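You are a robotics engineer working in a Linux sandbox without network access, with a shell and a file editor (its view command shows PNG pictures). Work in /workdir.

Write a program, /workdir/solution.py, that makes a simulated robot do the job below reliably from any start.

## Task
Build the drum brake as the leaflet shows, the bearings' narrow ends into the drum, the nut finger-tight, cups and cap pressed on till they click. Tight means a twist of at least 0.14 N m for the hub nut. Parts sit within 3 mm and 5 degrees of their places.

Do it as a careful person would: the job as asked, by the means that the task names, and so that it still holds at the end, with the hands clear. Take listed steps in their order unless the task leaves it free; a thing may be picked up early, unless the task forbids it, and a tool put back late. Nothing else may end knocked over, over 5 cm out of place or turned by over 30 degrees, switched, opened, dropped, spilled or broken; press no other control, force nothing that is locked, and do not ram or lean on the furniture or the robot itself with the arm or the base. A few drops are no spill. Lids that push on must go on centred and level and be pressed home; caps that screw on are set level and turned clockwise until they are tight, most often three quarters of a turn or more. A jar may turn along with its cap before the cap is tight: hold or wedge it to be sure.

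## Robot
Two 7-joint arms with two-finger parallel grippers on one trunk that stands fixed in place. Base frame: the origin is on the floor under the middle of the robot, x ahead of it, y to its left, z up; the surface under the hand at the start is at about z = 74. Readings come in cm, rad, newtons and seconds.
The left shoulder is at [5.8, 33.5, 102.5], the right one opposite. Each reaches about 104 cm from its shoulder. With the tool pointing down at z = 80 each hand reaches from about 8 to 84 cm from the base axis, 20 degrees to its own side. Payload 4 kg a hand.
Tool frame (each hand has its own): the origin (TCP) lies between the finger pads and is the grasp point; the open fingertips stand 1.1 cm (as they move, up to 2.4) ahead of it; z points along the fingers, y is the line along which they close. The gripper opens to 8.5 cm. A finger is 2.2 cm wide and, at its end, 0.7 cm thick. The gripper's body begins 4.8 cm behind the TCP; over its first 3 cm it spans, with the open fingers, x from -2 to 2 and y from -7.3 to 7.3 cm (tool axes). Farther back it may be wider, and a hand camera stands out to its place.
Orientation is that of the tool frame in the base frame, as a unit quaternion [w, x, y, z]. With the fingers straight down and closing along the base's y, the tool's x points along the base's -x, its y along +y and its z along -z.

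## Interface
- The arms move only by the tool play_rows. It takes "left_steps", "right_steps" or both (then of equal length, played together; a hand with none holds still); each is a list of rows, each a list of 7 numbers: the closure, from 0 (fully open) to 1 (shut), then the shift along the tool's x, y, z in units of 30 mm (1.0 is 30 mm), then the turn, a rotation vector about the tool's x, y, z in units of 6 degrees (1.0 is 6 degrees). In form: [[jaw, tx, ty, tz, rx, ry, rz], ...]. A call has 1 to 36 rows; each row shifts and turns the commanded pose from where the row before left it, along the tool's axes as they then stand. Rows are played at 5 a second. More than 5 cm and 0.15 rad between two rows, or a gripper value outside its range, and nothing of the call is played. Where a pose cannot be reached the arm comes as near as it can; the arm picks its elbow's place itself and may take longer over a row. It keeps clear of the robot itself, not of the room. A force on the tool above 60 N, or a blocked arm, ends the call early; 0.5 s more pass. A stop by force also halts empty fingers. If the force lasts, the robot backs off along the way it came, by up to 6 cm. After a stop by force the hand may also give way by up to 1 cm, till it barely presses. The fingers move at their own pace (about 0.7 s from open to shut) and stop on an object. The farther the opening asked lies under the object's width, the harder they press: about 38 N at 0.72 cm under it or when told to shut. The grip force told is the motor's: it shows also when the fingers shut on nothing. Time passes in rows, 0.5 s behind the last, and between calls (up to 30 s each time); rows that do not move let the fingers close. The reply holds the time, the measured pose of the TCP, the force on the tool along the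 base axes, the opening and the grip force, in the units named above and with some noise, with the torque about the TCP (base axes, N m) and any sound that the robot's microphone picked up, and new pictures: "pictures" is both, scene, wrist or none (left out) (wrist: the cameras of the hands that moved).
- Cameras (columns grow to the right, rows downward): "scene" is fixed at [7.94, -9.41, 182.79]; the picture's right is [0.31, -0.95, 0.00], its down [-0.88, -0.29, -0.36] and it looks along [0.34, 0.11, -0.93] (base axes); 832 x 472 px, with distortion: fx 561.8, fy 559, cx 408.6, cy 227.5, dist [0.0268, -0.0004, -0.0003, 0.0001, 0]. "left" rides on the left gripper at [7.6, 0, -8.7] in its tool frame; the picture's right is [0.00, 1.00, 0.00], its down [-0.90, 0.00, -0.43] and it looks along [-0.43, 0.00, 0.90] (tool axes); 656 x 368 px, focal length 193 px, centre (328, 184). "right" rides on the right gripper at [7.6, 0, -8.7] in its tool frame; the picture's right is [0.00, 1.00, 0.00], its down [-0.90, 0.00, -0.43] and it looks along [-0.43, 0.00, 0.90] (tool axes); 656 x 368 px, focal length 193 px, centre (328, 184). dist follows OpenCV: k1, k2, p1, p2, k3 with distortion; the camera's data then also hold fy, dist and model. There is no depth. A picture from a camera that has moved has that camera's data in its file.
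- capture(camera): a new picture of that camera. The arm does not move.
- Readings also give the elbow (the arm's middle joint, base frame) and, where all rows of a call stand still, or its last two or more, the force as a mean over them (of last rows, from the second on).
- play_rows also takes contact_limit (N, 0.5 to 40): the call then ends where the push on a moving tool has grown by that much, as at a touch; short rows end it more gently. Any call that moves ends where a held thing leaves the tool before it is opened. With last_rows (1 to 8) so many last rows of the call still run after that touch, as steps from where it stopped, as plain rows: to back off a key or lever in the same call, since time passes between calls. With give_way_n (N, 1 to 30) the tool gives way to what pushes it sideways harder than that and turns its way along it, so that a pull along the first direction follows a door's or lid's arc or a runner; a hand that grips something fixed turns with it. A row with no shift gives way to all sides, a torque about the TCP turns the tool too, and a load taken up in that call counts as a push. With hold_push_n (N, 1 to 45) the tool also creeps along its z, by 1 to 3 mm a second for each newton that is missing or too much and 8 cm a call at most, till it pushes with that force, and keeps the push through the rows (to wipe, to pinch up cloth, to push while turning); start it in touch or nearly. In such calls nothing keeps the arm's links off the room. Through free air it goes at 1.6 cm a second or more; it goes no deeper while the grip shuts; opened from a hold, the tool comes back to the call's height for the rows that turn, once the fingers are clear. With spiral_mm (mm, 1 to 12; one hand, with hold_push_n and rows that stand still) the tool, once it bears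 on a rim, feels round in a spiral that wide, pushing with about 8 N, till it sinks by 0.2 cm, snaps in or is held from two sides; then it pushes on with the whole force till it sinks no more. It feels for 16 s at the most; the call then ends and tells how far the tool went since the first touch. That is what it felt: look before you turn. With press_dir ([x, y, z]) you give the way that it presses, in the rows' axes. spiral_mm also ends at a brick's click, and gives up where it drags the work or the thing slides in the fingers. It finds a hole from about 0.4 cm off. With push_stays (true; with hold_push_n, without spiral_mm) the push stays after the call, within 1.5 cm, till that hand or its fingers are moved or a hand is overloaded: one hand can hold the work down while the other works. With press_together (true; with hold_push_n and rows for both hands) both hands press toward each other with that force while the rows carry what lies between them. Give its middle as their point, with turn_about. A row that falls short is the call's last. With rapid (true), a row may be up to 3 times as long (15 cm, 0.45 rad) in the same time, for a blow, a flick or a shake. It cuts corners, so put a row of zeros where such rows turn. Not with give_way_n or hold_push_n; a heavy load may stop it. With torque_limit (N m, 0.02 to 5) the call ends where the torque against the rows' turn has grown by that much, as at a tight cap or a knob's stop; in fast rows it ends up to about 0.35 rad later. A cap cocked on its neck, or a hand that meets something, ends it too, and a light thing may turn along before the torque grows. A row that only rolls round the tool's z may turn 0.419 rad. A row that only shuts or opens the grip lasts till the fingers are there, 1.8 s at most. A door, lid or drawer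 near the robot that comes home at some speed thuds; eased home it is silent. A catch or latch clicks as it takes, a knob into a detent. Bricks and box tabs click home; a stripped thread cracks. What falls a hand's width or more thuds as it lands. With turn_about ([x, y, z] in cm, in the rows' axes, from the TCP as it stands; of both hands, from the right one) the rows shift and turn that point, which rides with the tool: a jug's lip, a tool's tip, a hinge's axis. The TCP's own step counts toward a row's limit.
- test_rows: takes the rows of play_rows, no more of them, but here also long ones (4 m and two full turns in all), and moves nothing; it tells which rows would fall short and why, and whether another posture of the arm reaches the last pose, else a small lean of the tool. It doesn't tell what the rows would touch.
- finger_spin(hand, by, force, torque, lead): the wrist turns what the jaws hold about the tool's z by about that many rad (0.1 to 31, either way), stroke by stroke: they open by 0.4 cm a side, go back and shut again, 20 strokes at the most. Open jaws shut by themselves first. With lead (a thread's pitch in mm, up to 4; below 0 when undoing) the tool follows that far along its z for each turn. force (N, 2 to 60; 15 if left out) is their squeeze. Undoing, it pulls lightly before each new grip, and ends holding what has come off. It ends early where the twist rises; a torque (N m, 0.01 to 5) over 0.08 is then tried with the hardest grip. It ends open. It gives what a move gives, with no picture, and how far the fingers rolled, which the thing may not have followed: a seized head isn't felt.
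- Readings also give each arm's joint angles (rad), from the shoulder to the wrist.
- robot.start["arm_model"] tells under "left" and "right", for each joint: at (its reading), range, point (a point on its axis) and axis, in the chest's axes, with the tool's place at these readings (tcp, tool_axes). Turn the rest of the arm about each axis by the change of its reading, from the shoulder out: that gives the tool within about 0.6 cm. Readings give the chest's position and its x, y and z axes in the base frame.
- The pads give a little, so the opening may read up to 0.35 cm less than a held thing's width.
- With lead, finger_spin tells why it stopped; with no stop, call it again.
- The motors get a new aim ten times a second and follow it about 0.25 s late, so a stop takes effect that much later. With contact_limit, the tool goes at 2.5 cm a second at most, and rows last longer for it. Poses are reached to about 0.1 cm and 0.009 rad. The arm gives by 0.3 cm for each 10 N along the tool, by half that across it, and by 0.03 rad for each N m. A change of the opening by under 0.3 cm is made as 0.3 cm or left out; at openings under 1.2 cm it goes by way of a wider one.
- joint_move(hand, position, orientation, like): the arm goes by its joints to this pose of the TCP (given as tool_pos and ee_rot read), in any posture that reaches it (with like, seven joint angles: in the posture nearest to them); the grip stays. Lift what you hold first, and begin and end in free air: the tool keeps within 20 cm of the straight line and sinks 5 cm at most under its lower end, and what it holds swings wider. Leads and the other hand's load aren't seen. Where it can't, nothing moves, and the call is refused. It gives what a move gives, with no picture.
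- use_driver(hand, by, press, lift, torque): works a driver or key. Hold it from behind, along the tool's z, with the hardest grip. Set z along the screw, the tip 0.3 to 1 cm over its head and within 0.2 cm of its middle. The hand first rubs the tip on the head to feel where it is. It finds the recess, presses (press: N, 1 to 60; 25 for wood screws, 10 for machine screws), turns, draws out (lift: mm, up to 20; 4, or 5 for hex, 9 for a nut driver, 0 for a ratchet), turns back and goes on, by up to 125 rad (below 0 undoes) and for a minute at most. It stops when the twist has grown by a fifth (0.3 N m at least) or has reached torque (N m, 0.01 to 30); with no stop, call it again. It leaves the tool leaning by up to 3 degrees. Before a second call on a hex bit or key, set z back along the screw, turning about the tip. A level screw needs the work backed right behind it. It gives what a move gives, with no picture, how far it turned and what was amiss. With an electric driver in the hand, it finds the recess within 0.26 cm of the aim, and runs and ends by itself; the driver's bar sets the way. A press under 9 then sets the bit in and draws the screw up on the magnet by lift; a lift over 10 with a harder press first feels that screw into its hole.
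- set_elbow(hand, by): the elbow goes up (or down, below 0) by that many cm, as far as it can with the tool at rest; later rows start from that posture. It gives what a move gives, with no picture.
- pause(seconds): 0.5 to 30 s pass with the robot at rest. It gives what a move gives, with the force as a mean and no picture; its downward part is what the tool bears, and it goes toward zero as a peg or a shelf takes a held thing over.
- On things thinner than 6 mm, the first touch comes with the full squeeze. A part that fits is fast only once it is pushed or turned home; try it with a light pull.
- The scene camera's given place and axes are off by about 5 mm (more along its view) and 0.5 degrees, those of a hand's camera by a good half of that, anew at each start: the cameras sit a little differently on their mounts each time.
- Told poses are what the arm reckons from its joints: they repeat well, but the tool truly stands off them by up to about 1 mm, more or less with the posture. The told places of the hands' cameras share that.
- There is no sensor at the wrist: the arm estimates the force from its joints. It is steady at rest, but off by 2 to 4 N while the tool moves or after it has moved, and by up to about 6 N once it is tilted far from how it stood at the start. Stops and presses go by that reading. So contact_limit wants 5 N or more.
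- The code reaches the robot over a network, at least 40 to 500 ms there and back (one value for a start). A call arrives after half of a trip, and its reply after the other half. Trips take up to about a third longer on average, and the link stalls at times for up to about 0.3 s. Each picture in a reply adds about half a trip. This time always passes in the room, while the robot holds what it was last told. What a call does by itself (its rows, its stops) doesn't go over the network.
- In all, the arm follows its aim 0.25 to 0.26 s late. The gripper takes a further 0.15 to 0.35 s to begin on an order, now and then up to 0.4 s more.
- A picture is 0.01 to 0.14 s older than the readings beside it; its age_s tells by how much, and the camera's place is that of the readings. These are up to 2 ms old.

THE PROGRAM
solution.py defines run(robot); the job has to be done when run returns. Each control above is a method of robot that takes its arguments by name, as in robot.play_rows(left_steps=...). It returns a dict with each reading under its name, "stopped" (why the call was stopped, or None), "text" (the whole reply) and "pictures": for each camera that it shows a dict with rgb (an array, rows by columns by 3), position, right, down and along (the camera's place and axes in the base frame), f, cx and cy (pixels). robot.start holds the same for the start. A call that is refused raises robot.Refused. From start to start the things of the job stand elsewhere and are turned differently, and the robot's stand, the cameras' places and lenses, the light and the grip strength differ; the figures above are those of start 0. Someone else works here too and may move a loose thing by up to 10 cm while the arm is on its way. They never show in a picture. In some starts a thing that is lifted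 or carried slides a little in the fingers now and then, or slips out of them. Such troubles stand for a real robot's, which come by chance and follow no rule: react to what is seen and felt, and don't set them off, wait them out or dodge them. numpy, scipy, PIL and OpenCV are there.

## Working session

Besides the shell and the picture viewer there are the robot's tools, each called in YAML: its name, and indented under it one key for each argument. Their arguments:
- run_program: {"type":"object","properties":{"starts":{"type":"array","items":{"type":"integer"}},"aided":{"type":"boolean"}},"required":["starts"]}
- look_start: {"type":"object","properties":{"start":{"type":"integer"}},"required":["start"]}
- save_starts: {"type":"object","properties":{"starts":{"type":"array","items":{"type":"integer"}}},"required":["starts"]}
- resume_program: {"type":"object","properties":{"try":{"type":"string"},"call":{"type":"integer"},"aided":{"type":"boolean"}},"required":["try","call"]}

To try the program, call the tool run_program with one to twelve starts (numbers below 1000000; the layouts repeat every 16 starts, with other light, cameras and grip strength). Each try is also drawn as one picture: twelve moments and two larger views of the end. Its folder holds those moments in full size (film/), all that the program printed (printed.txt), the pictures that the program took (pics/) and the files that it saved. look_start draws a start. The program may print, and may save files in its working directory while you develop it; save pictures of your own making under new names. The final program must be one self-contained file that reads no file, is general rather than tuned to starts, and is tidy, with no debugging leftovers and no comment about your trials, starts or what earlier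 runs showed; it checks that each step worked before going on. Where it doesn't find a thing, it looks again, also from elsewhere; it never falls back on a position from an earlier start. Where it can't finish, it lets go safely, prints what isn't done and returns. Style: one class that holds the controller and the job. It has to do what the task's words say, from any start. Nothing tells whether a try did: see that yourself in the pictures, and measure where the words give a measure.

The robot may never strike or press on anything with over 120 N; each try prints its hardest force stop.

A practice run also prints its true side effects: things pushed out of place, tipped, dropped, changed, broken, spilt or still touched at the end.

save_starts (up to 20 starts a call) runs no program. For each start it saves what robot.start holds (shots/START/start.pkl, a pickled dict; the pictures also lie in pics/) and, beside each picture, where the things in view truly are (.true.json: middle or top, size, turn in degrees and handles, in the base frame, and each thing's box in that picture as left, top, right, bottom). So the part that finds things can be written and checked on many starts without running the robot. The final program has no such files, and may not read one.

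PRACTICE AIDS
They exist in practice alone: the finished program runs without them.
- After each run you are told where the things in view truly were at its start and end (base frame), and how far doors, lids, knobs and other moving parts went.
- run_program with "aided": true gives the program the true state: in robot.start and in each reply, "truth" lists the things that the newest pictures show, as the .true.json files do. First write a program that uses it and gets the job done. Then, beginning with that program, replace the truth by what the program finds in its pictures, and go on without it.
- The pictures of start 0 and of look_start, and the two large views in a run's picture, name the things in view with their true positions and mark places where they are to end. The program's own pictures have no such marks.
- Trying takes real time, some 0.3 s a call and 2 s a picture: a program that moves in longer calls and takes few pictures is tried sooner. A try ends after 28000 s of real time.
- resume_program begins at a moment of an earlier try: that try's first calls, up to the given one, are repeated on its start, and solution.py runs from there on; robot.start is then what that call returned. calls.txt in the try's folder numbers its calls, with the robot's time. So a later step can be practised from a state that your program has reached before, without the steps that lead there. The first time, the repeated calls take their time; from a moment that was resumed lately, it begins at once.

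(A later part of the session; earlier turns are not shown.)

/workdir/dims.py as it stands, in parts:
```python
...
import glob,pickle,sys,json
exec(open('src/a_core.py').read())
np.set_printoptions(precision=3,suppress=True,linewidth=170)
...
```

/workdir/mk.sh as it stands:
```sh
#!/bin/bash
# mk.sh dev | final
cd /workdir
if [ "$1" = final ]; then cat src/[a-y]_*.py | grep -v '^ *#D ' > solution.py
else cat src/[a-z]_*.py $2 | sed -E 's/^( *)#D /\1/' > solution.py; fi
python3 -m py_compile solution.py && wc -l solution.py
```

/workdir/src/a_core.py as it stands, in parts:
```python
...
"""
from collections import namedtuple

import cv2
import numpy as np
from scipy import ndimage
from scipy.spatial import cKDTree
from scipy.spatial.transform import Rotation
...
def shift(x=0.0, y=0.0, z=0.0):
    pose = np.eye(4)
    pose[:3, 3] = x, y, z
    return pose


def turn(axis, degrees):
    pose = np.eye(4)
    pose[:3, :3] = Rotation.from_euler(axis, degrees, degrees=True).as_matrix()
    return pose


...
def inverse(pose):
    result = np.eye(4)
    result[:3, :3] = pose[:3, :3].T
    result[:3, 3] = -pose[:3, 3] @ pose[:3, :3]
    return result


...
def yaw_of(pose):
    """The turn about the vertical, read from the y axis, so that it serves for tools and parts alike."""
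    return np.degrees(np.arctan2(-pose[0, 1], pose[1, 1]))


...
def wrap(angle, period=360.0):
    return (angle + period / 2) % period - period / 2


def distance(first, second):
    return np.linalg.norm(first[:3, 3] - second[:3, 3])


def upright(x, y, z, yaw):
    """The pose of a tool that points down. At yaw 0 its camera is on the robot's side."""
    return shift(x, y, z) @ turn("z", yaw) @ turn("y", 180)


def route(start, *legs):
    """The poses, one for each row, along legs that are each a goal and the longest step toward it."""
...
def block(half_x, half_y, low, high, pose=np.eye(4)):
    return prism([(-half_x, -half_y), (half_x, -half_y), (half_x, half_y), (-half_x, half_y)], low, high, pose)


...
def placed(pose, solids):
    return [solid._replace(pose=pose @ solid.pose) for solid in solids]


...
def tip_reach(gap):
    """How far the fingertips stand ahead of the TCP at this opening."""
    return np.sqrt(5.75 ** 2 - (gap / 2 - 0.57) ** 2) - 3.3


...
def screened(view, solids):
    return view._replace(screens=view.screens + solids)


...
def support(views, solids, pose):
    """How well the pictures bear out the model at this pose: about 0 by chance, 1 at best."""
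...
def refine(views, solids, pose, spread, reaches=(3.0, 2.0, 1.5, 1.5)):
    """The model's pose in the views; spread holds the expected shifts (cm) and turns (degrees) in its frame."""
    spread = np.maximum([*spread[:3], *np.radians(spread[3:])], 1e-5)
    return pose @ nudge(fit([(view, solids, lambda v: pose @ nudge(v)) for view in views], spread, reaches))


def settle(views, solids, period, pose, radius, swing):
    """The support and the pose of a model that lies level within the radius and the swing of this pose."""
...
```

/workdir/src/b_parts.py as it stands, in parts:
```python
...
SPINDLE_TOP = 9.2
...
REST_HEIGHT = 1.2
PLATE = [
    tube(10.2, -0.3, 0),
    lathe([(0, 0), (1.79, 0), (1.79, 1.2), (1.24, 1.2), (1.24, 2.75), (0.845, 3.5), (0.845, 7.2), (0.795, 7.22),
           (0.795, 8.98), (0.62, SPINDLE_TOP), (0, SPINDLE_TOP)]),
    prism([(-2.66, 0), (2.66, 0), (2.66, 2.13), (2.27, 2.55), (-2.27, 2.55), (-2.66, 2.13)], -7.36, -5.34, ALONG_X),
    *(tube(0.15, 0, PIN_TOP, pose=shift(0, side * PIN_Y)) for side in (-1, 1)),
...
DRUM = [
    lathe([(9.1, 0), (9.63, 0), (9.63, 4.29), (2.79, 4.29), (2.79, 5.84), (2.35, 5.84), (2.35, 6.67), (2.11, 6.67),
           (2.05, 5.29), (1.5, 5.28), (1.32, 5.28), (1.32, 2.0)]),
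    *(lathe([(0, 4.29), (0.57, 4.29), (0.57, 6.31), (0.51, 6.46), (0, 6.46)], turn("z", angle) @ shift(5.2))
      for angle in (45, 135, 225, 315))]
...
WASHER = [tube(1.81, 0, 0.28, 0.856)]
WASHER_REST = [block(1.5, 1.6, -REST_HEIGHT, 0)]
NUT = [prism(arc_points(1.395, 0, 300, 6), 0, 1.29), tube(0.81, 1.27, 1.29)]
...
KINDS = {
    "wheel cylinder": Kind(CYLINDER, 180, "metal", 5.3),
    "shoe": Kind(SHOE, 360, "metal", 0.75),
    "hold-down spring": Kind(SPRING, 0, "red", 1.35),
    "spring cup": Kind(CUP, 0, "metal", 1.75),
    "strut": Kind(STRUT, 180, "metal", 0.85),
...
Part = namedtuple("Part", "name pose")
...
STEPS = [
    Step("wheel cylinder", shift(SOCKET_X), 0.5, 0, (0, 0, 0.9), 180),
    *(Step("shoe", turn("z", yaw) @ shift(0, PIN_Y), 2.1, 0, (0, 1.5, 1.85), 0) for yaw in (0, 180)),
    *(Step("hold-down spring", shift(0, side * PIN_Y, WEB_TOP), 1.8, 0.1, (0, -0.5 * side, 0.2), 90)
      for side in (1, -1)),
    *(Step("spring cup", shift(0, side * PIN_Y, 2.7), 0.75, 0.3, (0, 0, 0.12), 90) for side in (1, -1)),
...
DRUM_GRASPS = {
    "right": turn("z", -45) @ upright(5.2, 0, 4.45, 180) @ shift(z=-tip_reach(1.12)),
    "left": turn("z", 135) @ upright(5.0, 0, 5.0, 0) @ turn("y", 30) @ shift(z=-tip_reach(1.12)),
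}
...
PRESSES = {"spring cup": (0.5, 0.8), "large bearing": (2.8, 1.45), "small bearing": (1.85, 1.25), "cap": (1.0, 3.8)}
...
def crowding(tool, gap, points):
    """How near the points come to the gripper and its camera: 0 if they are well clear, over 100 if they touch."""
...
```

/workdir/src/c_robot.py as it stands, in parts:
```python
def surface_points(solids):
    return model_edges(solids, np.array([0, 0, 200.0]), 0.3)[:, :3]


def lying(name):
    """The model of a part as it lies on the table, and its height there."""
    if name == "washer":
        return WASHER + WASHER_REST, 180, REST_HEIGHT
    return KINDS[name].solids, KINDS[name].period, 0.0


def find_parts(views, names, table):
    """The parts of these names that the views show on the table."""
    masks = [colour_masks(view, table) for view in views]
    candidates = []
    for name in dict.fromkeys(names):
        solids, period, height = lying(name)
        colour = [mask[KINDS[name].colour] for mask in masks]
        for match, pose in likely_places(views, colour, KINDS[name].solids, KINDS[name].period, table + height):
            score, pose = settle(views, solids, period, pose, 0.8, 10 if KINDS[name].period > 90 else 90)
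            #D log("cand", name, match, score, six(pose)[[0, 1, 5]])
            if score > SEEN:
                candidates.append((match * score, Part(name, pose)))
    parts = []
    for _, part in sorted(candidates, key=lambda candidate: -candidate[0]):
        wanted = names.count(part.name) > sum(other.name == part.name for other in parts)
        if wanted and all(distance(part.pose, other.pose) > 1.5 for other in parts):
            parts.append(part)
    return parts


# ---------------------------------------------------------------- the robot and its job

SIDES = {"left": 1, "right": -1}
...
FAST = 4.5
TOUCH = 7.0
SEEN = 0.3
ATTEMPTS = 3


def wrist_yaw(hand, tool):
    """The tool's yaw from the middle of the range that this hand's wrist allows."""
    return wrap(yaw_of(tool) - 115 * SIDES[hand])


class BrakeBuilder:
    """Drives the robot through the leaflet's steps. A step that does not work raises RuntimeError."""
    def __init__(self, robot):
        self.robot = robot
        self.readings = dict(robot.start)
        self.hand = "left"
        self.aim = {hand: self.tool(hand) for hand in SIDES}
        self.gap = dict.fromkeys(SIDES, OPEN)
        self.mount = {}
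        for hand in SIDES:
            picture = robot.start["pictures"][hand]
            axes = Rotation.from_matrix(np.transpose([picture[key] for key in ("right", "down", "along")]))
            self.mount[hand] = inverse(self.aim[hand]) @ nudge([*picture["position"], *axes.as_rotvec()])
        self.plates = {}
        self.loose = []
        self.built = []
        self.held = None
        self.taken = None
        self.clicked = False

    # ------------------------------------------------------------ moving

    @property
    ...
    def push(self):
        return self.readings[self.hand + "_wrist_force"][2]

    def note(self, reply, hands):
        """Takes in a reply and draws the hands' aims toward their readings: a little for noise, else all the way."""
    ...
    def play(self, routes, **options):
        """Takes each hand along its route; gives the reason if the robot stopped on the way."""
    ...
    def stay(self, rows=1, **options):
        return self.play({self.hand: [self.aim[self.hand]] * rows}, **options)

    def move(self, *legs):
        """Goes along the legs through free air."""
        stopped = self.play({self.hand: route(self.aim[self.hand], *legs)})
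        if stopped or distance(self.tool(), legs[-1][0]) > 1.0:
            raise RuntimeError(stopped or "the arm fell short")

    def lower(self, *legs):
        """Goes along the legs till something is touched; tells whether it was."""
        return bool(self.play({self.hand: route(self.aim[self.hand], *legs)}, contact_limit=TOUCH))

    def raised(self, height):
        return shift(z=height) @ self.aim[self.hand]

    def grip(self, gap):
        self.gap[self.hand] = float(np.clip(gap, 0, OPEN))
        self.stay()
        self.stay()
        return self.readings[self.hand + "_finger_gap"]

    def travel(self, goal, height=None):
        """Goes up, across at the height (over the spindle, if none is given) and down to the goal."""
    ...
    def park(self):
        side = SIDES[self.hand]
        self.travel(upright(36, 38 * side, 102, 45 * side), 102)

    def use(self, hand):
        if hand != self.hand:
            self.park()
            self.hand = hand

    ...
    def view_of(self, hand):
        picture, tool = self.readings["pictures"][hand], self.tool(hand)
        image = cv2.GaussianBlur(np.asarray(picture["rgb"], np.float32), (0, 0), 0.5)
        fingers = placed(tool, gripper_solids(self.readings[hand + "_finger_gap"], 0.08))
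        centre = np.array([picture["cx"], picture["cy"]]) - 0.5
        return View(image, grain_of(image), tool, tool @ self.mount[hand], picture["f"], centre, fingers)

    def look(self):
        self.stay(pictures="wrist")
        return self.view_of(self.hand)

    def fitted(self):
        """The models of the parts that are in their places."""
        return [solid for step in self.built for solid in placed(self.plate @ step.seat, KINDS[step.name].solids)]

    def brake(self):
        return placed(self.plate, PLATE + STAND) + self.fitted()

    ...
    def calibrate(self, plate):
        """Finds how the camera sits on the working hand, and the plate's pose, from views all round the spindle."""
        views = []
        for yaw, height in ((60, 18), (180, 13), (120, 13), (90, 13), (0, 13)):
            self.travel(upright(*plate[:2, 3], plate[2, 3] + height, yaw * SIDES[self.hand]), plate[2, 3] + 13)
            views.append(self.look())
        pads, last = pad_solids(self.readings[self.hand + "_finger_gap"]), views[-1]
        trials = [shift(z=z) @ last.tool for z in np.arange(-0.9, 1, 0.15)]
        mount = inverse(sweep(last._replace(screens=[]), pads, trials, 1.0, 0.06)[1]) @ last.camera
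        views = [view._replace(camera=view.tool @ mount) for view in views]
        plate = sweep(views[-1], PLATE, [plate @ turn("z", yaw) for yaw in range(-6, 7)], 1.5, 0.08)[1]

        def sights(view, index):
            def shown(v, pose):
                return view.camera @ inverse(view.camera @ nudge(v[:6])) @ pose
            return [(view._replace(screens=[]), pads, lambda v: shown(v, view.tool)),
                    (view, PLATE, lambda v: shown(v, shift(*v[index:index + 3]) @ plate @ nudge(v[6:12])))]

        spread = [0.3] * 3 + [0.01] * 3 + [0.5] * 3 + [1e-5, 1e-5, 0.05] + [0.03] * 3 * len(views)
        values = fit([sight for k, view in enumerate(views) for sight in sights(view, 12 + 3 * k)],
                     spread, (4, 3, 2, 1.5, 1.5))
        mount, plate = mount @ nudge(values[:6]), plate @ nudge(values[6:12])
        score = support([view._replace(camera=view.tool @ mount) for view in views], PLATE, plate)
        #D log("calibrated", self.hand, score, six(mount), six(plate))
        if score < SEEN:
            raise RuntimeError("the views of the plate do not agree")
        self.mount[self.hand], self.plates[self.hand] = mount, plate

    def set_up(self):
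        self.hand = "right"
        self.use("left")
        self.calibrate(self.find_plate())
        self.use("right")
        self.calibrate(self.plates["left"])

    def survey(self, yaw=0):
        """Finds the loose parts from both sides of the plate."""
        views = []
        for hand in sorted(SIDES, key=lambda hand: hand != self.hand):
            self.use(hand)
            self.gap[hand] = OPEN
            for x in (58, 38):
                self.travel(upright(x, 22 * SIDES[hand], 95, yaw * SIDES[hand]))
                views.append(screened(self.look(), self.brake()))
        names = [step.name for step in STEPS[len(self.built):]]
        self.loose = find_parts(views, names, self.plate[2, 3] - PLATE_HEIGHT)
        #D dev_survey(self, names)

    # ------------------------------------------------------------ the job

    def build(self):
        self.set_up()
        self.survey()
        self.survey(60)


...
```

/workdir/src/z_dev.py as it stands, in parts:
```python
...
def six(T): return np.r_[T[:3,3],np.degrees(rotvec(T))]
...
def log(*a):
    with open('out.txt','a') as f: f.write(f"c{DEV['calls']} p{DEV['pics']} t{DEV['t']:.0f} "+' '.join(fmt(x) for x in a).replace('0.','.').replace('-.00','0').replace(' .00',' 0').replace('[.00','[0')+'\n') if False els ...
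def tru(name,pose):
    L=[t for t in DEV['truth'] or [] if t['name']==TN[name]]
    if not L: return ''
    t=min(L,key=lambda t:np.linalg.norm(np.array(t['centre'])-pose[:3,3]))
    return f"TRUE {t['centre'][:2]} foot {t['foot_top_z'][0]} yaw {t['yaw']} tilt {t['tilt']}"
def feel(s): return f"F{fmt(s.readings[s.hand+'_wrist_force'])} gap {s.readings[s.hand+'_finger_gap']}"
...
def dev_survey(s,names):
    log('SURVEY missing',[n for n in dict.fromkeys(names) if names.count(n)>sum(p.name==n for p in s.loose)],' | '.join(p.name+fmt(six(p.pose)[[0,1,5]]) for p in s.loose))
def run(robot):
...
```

View /workdir/v/a.png

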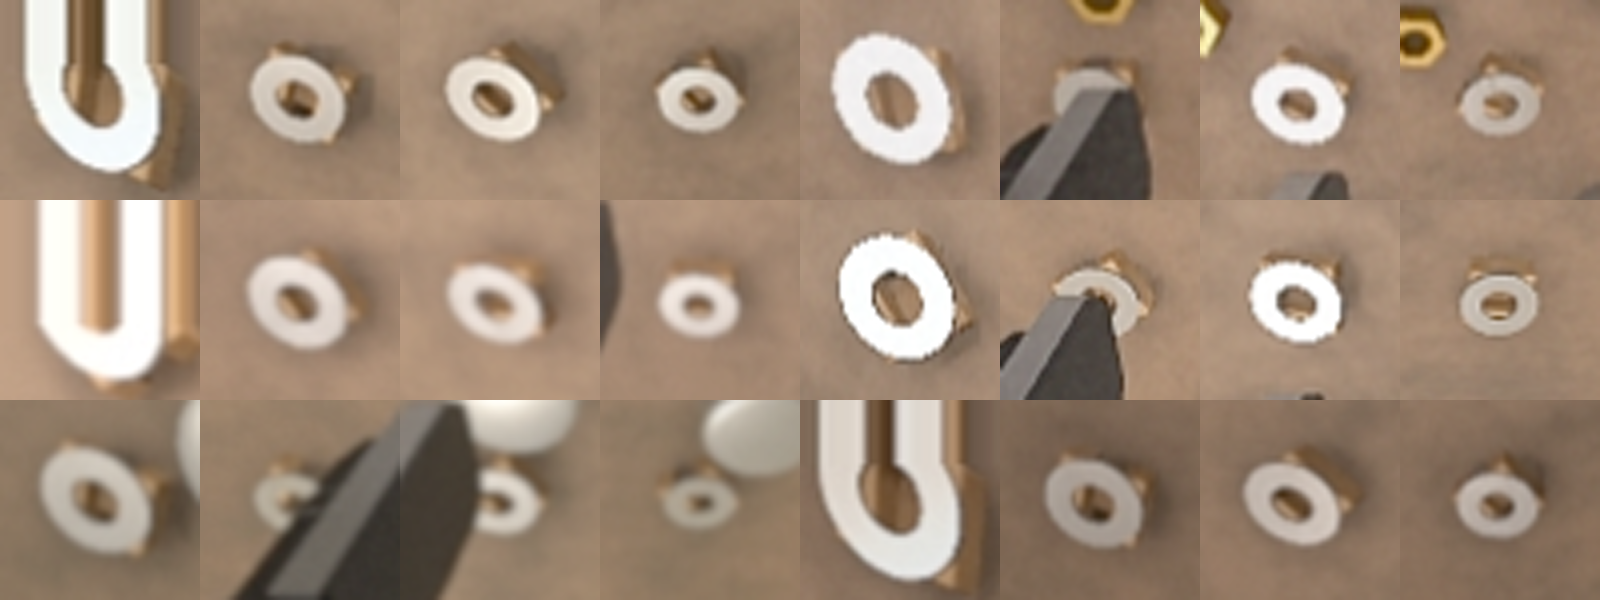

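```bash
cd /workdir && python3 - <<'E'
p='src/b_parts.py';s=open(p).read()
s=s.replace('WASHER_REST = [block(1.5, 1.6, -REST_HEIGHT, 0)]','WASHER_REST = [block(1.5, 0.5, -REST_HEIGHT, 0, shift(0, side * 1.1)) for side in (-1, 1)]')
open(p,'w').write(s)
p='src/a_core.py';s=open(p).read()
s=s.replace('from scipy.spatial import cKDTree','from scipy.optimize import linear_sum_assignment\nfrom scipy.spatial import cKDTree')
open(p,'w').write(s)
p='src/c_robot.py';s=open(p).read()
a=s.index('            #D log("cand"');b=s.index('# ---------------------------------------------------------------- the robot and')
s=s[:a]+'''            if score > SEEN + 0.08:
                candidates.append((match * score ** 2, Part(name, pose)))
    spots = []
    for merit, part in sorted(candidates, key=lambda candidate: -candidate[0]):
        near = [spot for spot in spots if any(distance(part.pose, other.pose) < 1.5 for _, other in spot.values())]
        if near:
            near[0].setdefault(part.name, (merit, part))
        else:
            spots.append({part.name: (merit, part)})
    merits = np.array([[spot.get(name, [0])[0] for spot in spots] for name in names])
    return [spots[k][names[n]][1] for n, k in zip(*linear_sum_assignment(-merits)) if merits[n, k]]


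'''+s[b:]
a=s.index('    # ------------------------------------------------------------ the job')
s=s[:a]+'''    def locate(self, views, name, pose, spread):
        """The support and the pose of a part that is near this pose."""
        kind = KINDS[name]
        pose = refine(views, kind.solids, pose, (*spread[:5], spread[5] if kind.period else 0))
        return support(views, kind.solids, pose), pose

    # ------------------------------------------------------------ picking up

    def claim(self, name):
        """Takes a part off the list of loose ones, after searching the table if it is not on it."""
        for _ in range(len(SURVEY_YAWS)):
            if any(part.name == name for part in self.loose):
                break
            self.survey()
        parts = [part for part in self.loose if part.name == name]
        if not parts:
            raise RuntimeError("it is not to be seen")
        self.loose = [other for other in self.loose if other is not parts[0]]
        return parts[0]

    def obstacles(self):
        return self.brake() + [solid for part in self.loose for solid in placed(part.pose, lying(part.name)[0])]

    def choose_grasp(self, step, pose):
        """The part's pose among those that look alike, and the hold on it, that leave the hand the most room."""
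        kind, seat = KINDS[step.name], self.plate @ step.seat
        hold = upright(*step.tips, step.yaw) @ shift(z=-tip_reach(kind.width))
        holds = [hold, turn("z", 180) @ hold if kind.period == 180 else hold @ turn("z", 180)]
        holds = [hold for hold in holds if abs(wrist_yaw(self.hand, seat @ hold)) < WRIST_RANGE]
        holds = holds[:2 if kind.period == 360 else 1]
        points = surface_points(self.obstacles())

        def cost(option):
            tool = option[0] @ option[1]
            swing = wrist_yaw(self.hand, tool) - wrist_yaw(self.hand, self.aim[self.hand])
            return (crowding(tool, kind.width + SLACK, points) + abs(swing) / 100
                    + 1000 * (abs(wrist_yaw(self.hand, tool)) > WRIST_RANGE))

        period = 180 if step.name == "washer" else kind.period or 10
        first = 90 * (step.name == "washer")
        best = min(((pose @ turn("z", first + yaw), hold) for yaw in range(0, 360, period) for hold in holds), key=cost)
        #D log("  grasp cost", cost(best), "yaw", yaw_of(best[0] @ best[1]))
        return best

    def inspect(self, name, pose):
        """The part's pose, from a look at the place where it was last seen."""
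        solids, period, _ = lying(name)
        view = screened(self.look(), self.obstacles())
        score, found = settle([view], solids, period, pose, 1.0, 6 if KINDS[name].period > 90 else 90)
        #D log("  inspect", score, six(found)[[0, 1, 5]], "moved", six(inverse(pose) @ found)[[0, 1, 5]], tru(name, found))
        if score < SEEN + 0.1:
            raise RuntimeError("it is no longer where it was")
        return found

    def pick(self, step):
        kind = KINDS[step.name]
        pose = self.claim(step.name).pose
        self.use("left" if pose[1, 3] > -4 else "right")
        self.gap[self.hand] = kind.width + SLACK
        pose, hold = self.choose_grasp(step, pose)
        for _ in range(ATTEMPTS):
            self.travel(shift(z=4) @ pose @ hold)
            pose, hold = self.choose_grasp(step, self.inspect(step.name, pose))
            if abs(wrap(yaw_of(pose @ hold) - yaw_of(self.tool()))) < 15:
                break
        grasp = pose @ hold
        self.move((shift(z=3.5) @ grasp, 2))
        if self.lower((shift(z=0.6) @ grasp, 0.5), (grasp, 0.3)):
            raise RuntimeError("the fingers met something on their way down")
        score, pose = self.locate([screened(self.look(), self.obstacles())], step.name, pose, (0.2, 0.2, 0.03, 0, 0, 2))
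        #D log("  down", score, six(inverse(grasp @ inverse(hold)) @ pose))
        if score < SEEN:
            raise RuntimeError("it is not between the fingers")
        gap = self.grip(kind.width - 1)
        #D log("  gripped", feel(self))
        if abs(gap - kind.width) > 0.3:
            self.grip(kind.width + SLACK)
            raise RuntimeError("the grip missed it")
        self.held, self.taken = inverse(self.tool()) @ pose, Part(step.name, pose)
        self.move((self.raised(0.6), 0.3), (self.lifted(pose), 0.5))
        self.check_hold()

    def lifted(self, pose):
        """The tool's pose a little higher and a little farther from the plate's rim."""
        away = (pose[:2, 3] - self.plate[:2, 3]) / distance(pose, self.plate)
        return shift(*0.6 * away) @ self.raised(1.0)

    def check_hold(self):
        """Measures how the part sits in the fingers; gives the view."""
        view = self.look()
        expected = view.tool @ self.held
        score, pose = self.locate([screened(view, self.brake())], self.taken.name, expected, (0.2, 0.2, 0.03, 1, 1, 2))
        #D log("  hold", score, six(inverse(expected) @ pose), "at", pose[:3, 3], feel(self), tru(self.taken.name, pose))
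        if score < SEEN:
            raise RuntimeError("it has shifted in the fingers")
        self.held = inverse(view.tool) @ pose
        return screened(view, placed(pose, KINDS[self.taken.name].solids))

    # ------------------------------------------------------------ putting in place

    def holding(self, pose, height=0.0):
        """The tool's pose that has the held part at this height over the pose."""
        return shift(z=height) @ pose @ inverse(self.held)

    def height_over(self, seat):
        return (inverse(seat) @ self.tool() @ self.held)[2, 3]

    def release(self):
        self.held = None
        self.grip(KINDS[self.taken.name].width + 0.7)
        self.move((self.raised(1), 0.5), (self.raised(3.5), 1.5))

    def insert(self, step):
        """Brings the held part over its seat, lines it up by sight and lowers it by feel."""
        seat = self.plate @ step.seat
        over_spindle = self.holding(seat, SPINDLE_TOP + 1.2 - step.seat[2, 3])[2, 3]
        self.travel(self.holding(seat, step.entry + 1.2), over_spindle)
        view = screened(self.check_hold(), self.fitted())
        plate = refine([view], PLATE, self.plate, (0.06, 0.06, 0.04, 0, 0, 0.1))
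        #D log("  plate", support([view], PLATE, plate), six(inverse(self.plate) @ plate))
        seat = plate @ step.seat
        self.move((self.holding(seat, step.entry + 0.4), 1))
        #D log("  aligned", six(inverse(seat) @ self.tool() @ self.held))
        end = step.drop - 0.15
        self.lower((self.holding(seat, step.entry - 0.4), 0.1), (self.holding(seat, min(step.entry - 0.45, end + 0.5)), 0.3),
                   (self.holding(seat, end), 0.1))
        #D log("  lowered", six(inverse(seat) @ self.tool() @ self.held), feel(self))
        if self.height_over(seat) > step.entry - 0.3:
            self.stay(5, hold_push_n=8, spiral_mm=3)
            #D log("  spiral", six(inverse(seat) @ self.tool() @ self.held), feel(self))
            if self.height_over(seat) > step.entry - 0.3:
                raise RuntimeError("it does not go onto its seat")
        #D self.look(); log("  in", tru(step.name, seat))

    def press(self, step):
        """Presses the part home from above with the fingertips; gives its height over its seat."""
        gap, top = PRESSES[step.name]
        over = upright(*(self.plate @ step.seat)[:3, 3], yaw_of(self.tool()))
        over = shift(z=top + tip_reach(gap)) @ over
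        self.move((shift(z=step.entry + 0.5 if step.name != "large bearing" else 3.5) @ over, 1.5))
        self.grip(gap)
        self.clicked = False
        self.lower((shift(z=-0.2) @ over, 0.2))
        #D log("  touch", self.tool()[2, 3] - over[2, 3], feel(self))
        depth = 0.0
        while self.push() < 45 and depth < 7 and not self.clicked:
            self.play({self.hand: route(self.aim[self.hand], (self.raised(-0.4), 0.21))})
            depth += 0.4
            #D log("  press", self.tool()[2, 3] - over[2, 3], feel(self))
        height = self.tool()[2, 3] - over[2, 3]
        self.play({self.hand: route(self.aim[self.hand], (self.raised(4), 0.5))})
        return height

    def tighten(self, step):
        """Runs the nut down its thread till the twist rises."""
        for _ in range(6):
            reply = self.robot.finger_spin(hand=self.hand, by=31, force=15, torque=0.3, lead=1.5)
            self.held = None
            self.note(reply, [self.hand])
            #D log("  spun", six(inverse(self.plate) @ self.tool())[:3], feel(self))
            if "twist" in reply["text"]:
                return
        raise RuntimeError("the nut does not come tight")

    def verify(self, step):
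        seat = self.plate @ step.seat
        score, pose = self.locate([screened(self.look(), self.brake())], step.name, seat, (0.1, 0.1, 0.3, 2, 2, 3))
        #D log("  RESULT", score, six(inverse(seat) @ pose), tru(step.name, seat))

    def fit_part(self, step):
        self.pick(step)
        self.insert(step)
        if step.name == "nut":
            self.tighten(step)
        self.release()
        if step.name in PRESSES:
            self.press(step)
        self.verify(step)

    # ------------------------------------------------------------ the drum

    def carry(self, *legs, **options):
        """Takes the drum along the legs with both hands; tells whether it was stopped."""
        start = self.tool("right") @ self.held
        poses = [pose @ inverse(start) for pose in route(start, *legs)]
        return bool(self.play({hand: [pose @ self.aim[hand] for pose in poses] for hand in SIDES}, **options))

    def check_drum(self):
        """Measures with both cameras how the drum hangs in the hands."""
        self.play({hand: [self.aim[hand]] for hand in SIDES}, pictures="wrist")
        across = self.plates["right"] @ inverse(self.plates["left"])
        left, right = (self.view_of(hand) for hand in SIDES)
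        left = left._replace(camera=across @ left.camera)
        views = [screened(left, right.screens), screened(right, left.screens)]
        expected = right.tool @ self.held
        pose = refine(views, DRUM, expected, (0.2, 0.2, 0.4, 3, 3, 1), (8, 5, 3, 2, 1.5, 1.5))
        #D log("  drum", [support([v], DRUM, pose) for v in views], six(inverse(expected) @ pose), "at", six(inverse(self.plate) @ pose), [self.readings[h + "_wrist_force"] for h in SIDES], tru("drum", pose))
        self.held = inverse(right.tool) @ pose

    def fit_drum(self, step):
        pose = self.claim("drum").pose
        self.use("right")
        grasps = {}
        for hand in ("right", "left"):
            self.hand, self.gap[hand] = hand, 2.6
            pose = pose @ turn("z", wrap(yaw_of(pose) - 25, 90) + 25 - yaw_of(pose))
            goal = shift(z=3) @ pose @ DRUM_GRASPS[hand]
            if hand == "left":
                self.travel(upright(*goal[:2, 3] + (-12, 22), 98, yaw_of(goal)))
                self.move((shift(-4, 6, 12) @ goal, FAST), (shift(z=9) @ goal, FAST), (goal, FAST))
            else:
                self.travel(goal)
            found = self.inspect("drum", pose)
            pose = found @ turn("z", wrap(yaw_of(found) - yaw_of(pose), 90) + yaw_of(pose) - yaw_of(found))
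            grasps[hand] = pose @ DRUM_GRASPS[hand]
        for hand in ("left", "right"):
            self.hand = hand
            self.move((shift(z=2.5) @ grasps[hand], 1))
            if self.lower((grasps[hand], 0.4)):
                raise RuntimeError("the fingers met something on their way down")
        for hand in ("left", "right"):
            self.hand = hand
            self.grip(0)
            #D log("  gripped", feel(self))
        pose = grasps["right"] @ inverse(DRUM_GRASPS["right"])
        self.held, self.taken = inverse(self.tool()) @ pose, Part("drum", pose)
        self.check_drum()
        seat = self.plate @ step.seat
        away = shift(*0.04 * (pose - seat)[:2, 3]) @ pose
        self.carry((shift(z=1.5) @ away, 0.3), (shift(z=3) @ away, 0.5))
        self.check_drum()
        top = shift(z=step.entry + 1.8) @ seat
        self.carry((shift(z=top[2, 3] - away[2, 3]) @ away, 0.8))
        self.check_drum()
        self.carry((shift(z=top[2, 3] - away[2, 3]) @ away, 0.8), (top, 0.8))
        for height in (step.entry + 0.6, 3.6, 3.3):
            self.check_drum()
            self.carry((shift(z=self.height_over(seat)) @ seat, 0.2), (shift(z=height) @ seat, 0.4))
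        self.check_drum()
        self.carry((shift(z=-0.5) @ seat, 0.15), contact_limit=TOUCH)
        self.check_drum()
        self.held = None
        for hand in ("left", "right"):
            self.gap[hand] = 2.6
        self.play({hand: [self.aim[hand]] * 5 for hand in SIDES})
        for hand in ("left", "right"):
            self.hand = hand
            self.move((self.raised(3), 1))
        self.hand = "left"
        goal = self.aim["left"]
        self.move((shift(-4, 6, 4) @ goal, FAST), (upright(*goal[:2, 3] + (-12, 22), 98, yaw_of(goal)), FAST))
        self.use("right")
        self.verify(step)

    # ------------------------------------------------------------ the job

    def recover(self):
        """Puts back what the hand holds, takes the hand up and forgets where the loose parts lay."""
        self.stay()
        if self.held is not None:
            self.travel(self.holding(self.taken.pose, 2), self.plate[2, 3] + SPINDLE_TOP + 6)
            self.lower((self.holding(self.taken.pose, -0.3), 0.2))
            self.release()
        self.travel(shift(z=max(0, 93 - self.aim[self.hand][2, 3])) @ self.aim[self.hand])
        self.loose = []

    def build(self):
        self.set_up()
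        for step in STEPS:
            for attempt in range(ATTEMPTS + 1):
                #D log("STEP", step.name, attempt)
                try:
                    if attempt:
                        self.recover()
                    (self.fit_drum if step.name == "drum" else self.fit_part)(step)
                    break
                except RuntimeError as setback:
                    #D log("SETBACK", setback)
                    pass
            else:
                return
            self.built.append(step)
        self.park()


def run(robot):
    BrakeBuilder(robot).build()
'''
s=s.replace('ATTEMPTS = 3\n','ATTEMPTS = 3\nSLACK = 1.5\nWRIST_RANGE = 140\nSURVEY_YAWS = (0, 60, 120, 30)\n')
s=s.replace('def survey(self, yaw=0):','def survey(self):').replace('''        views = []
        for hand in sorted(''','''        views, yaw = [], next(self.survey_yaws)
        for hand in sorted(''').replace('''        self.clicked = False

    # --''','''        self.clicked = False
        self.survey_yaws = cycle(SURVEY_YAWS)

    # --''')
s=s.replace('wrap(yaw_of(pose) - 25, 90) + 25','wrap(yaw_of(pose) + 20, 90) - 20')
open(p,'w').write(s)
p='src/a_core.py';s=open(p).read()
s=s.replace('from collections import namedtuple\n','from collections import namedtuple\nfrom itertools import cycle\n')
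open(p,'w').write(s)
E
sed -i "s/,' | '.join(p.name+fmt(six(p.pose)\[\[0,1,5\]\]) for p in s.loose))/)/" src/z_dev.py; ./mk.sh dev
```

```text
1143 solution.py
```

run_program:
  starts: [1,2,3]
  aided: true

```text
start 1: the program ran to its end; ended at 487 s after 205 calls; force stops 0; side effects: none; picture: runs/014_start1/film.png
truly, at the start (base frame, cm): wheel cylinder middle [30.6, -11.4, 75.8], turned -92.0 degrees; lined shoe middle [50.7, 18.7, 75.5], turned 121.0 degrees; hold-down spring middle [40.1, 17.2, 74.5], turned -85.0 degrees; lined shoe middle [67.6, 31.9, 75.5], turned 78.0 degrees; hold-down spring middle [42.6, 7.7, 74.5], turned -122.0 degrees; adjuster strut middle [33.5, 20.4, 74.8], turned -83.0 degrees; return spring middle [47.3, 35.6, 74.6], turned -90.0 degrees; large bearing middle [33.8, -21.2, 74.7], turned -98.0 degrees; hub drum middle [49.9, -17.3, 77.3], turned -98.0 degrees; small bearing middle [35.1, -29.4, 74.6], turned -86.0 degrees; thrust washer middle [50.2, -36.0, 75.3], turned -89.0 degrees; spring cup middle [39.0, 7.0, 74.4], turned -86.0 degrees; spring cup middle [37.3, 0.9, 74.4], turned -123.0 degrees; hub nut middle [45.0, -35.0, 74.6], turned -125.0 degrees; grease cap middle [60.7, -40.5, 75.9], turned -61.0 degrees; washer rest middle [50.2, -36.0, 74.6], turned -89.0 degrees
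truly, at the end (base frame, cm): wheel cylinder middle [60.4, 3.1, 80.8], turned 90.0 degrees; lined shoe middle [53.9, 8.9, 80.5], turned 90.0 degrees; lined shoe middle [54.0, -2.7, 80.5], turned -90.0 degrees; adjuster strut middle [33.5, 20.4, 74.8], turned -83.0 degrees; return spring middle [47.3, 35.6, 74.6], turned -90.0 degrees; large bearing middle [33.8, -21.2, 74.7], turned -98.0 degrees; hub drum middle [49.9, -17.3, 77.3], turned -98.0 degrees; small bearing middle [35.1, -29.4, 74.6], turned -86.0 degrees; thrust washer middle [50.2, -36.0, 75.3], turned -89.0 degrees; spring cup middle [39.0, 7.0, 74.4], turned -86.0 degrees; spring cup middle [37.3, 0.9, 74.4], turned -123.0 degrees; hub nut middle [45.0, -35.0, 74.6], turned -125.0 degrees; grease cap middle [60.7, -40.5, 75.9], turned -61.0 degrees; washer rest middle [50.2, -36.0, 74.6], turned -89.0 degrees; leaflet middle [74.9, -8.5, 87.3], turned -95.0 degrees

start 2: the program ran to its end; ended at 1123 s after 470 calls; force stops 0; side effects: none; picture: runs/014_start2/film.png
truly, at the start (base frame, cm): wheel cylinder middle [30.8, -12.2, 75.8], turned -83.0 degrees; lined shoe middle [60.2, 15.6, 75.5], turned 85.0 degrees; hold-down spring middle [44.0, 11.4, 74.5], turned -55.0 degrees; lined shoe middle [52.8, 28.4, 75.5], turned 59.0 degrees; hold-down spring middle [34.1, 9.3, 74.5], turned -123.0 degrees; adjuster strut middle [31.3, 26.4, 74.8], turned -99.0 degrees; return spring middle [39.2, 29.7, 74.6], turned -78.0 degrees; large bearing middle [38.4, -21.5, 74.7], turned -60.0 degrees; hub drum middle [54.3, -17.0, 77.3], turned -96.0 degrees; small bearing middle [31.4, -19.2, 74.6], turned -95.0 degrees; thrust washer middle [39.9, -41.5, 75.3], turned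 -65.0 degrees; spring cup middle [41.1, 2.9, 74.4], turned -120.0 degrees; spring cup middle [40.5, 8.8, 74.4], turned -83.0 degrees; hub nut middle [38.9, -31.7, 74.6], turned -112.0 degrees; grease cap middle [64.6, -40.9, 75.9], turned -112.0 degrees
truly, at the end (base frame, cm): large bearing middle [54.0, 3.0, 80.9], turned -18.0 degrees; hub drum middle [54.0, 3.1, 82.6], turned -90.0 degrees; small bearing middle [54.0, 3.0, 85.2], turned 125.0 degrees; hub nut middle [54.0, 3.0, 86.9], turned -90.0 degrees; grease cap middle [54.0, 3.1, 87.1], turned -81.0 degrees; washer rest middle [39.9, -41.5, 74.6], turned -65.0 degrees

start 3: the program ran to its end; ended at 984 s after 456 calls; force stops 0; side effects: none; picture: runs/014_start3/film.png
truly, at the start (base frame, cm): wheel cylinder middle [41.4, -19.8, 75.8], turned -58.0 degrees; lined shoe middle [64.8, 21.0, 75.5], turned 83.0 degrees; hold-down spring middle [36.1, 2.7, 74.5], turned -81.0 degrees; lined shoe middle [52.6, 33.4, 75.5], turned 106.0 degrees; hold-down spring middle [31.9, -5.6, 74.5], turned -88.0 degrees; adjuster strut middle [35.0, 24.7, 74.8], turned -84.0 degrees; return spring middle [39.6, 16.0, 74.6], turned -97.0 degrees; large bearing middle [41.3, -28.5, 74.7], turned -103.0 degrees; hub drum middle [62.2, -20.5, 77.3], turned -85.0 degrees; small bearing middle [34.2, -26.5, 74.6], turned -90.0 degrees; thrust washer middle [50.7, -35.0, 75.3], turned -66.0 degrees; spring cup middle [39.3, -13.6, 74.4], turned -93.0 degrees; spring cup middle [43.9, -7.3, 74.4], turned -66.0 degrees; hub nut middle [37.2, -34.5, 74.6], turned -117.0 degrees; grease cap middle [67.8, -37.4, 75.9], turned -83.0 degrees; washer rest middle [50.7, -35.0, 74.6], turned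 -66.0 degrees
truly, at the end (base frame, cm): large bearing middle [54.0, 3.0, 80.9], turned -53.0 degrees; hub drum middle [54.0, 3.0, 82.6], turned -90.0 degrees; small bearing middle [54.0, 3.0, 85.2], turned 130.0 degrees; hub nut middle [54.0, 3.0, 86.9], turned -90.0 degrees; grease cap middle [54.0, 3.0, 87.1], turned -53.0 degrees; washer rest middle [50.7, -35.0, 74.6], turned -66.0 degrees
```

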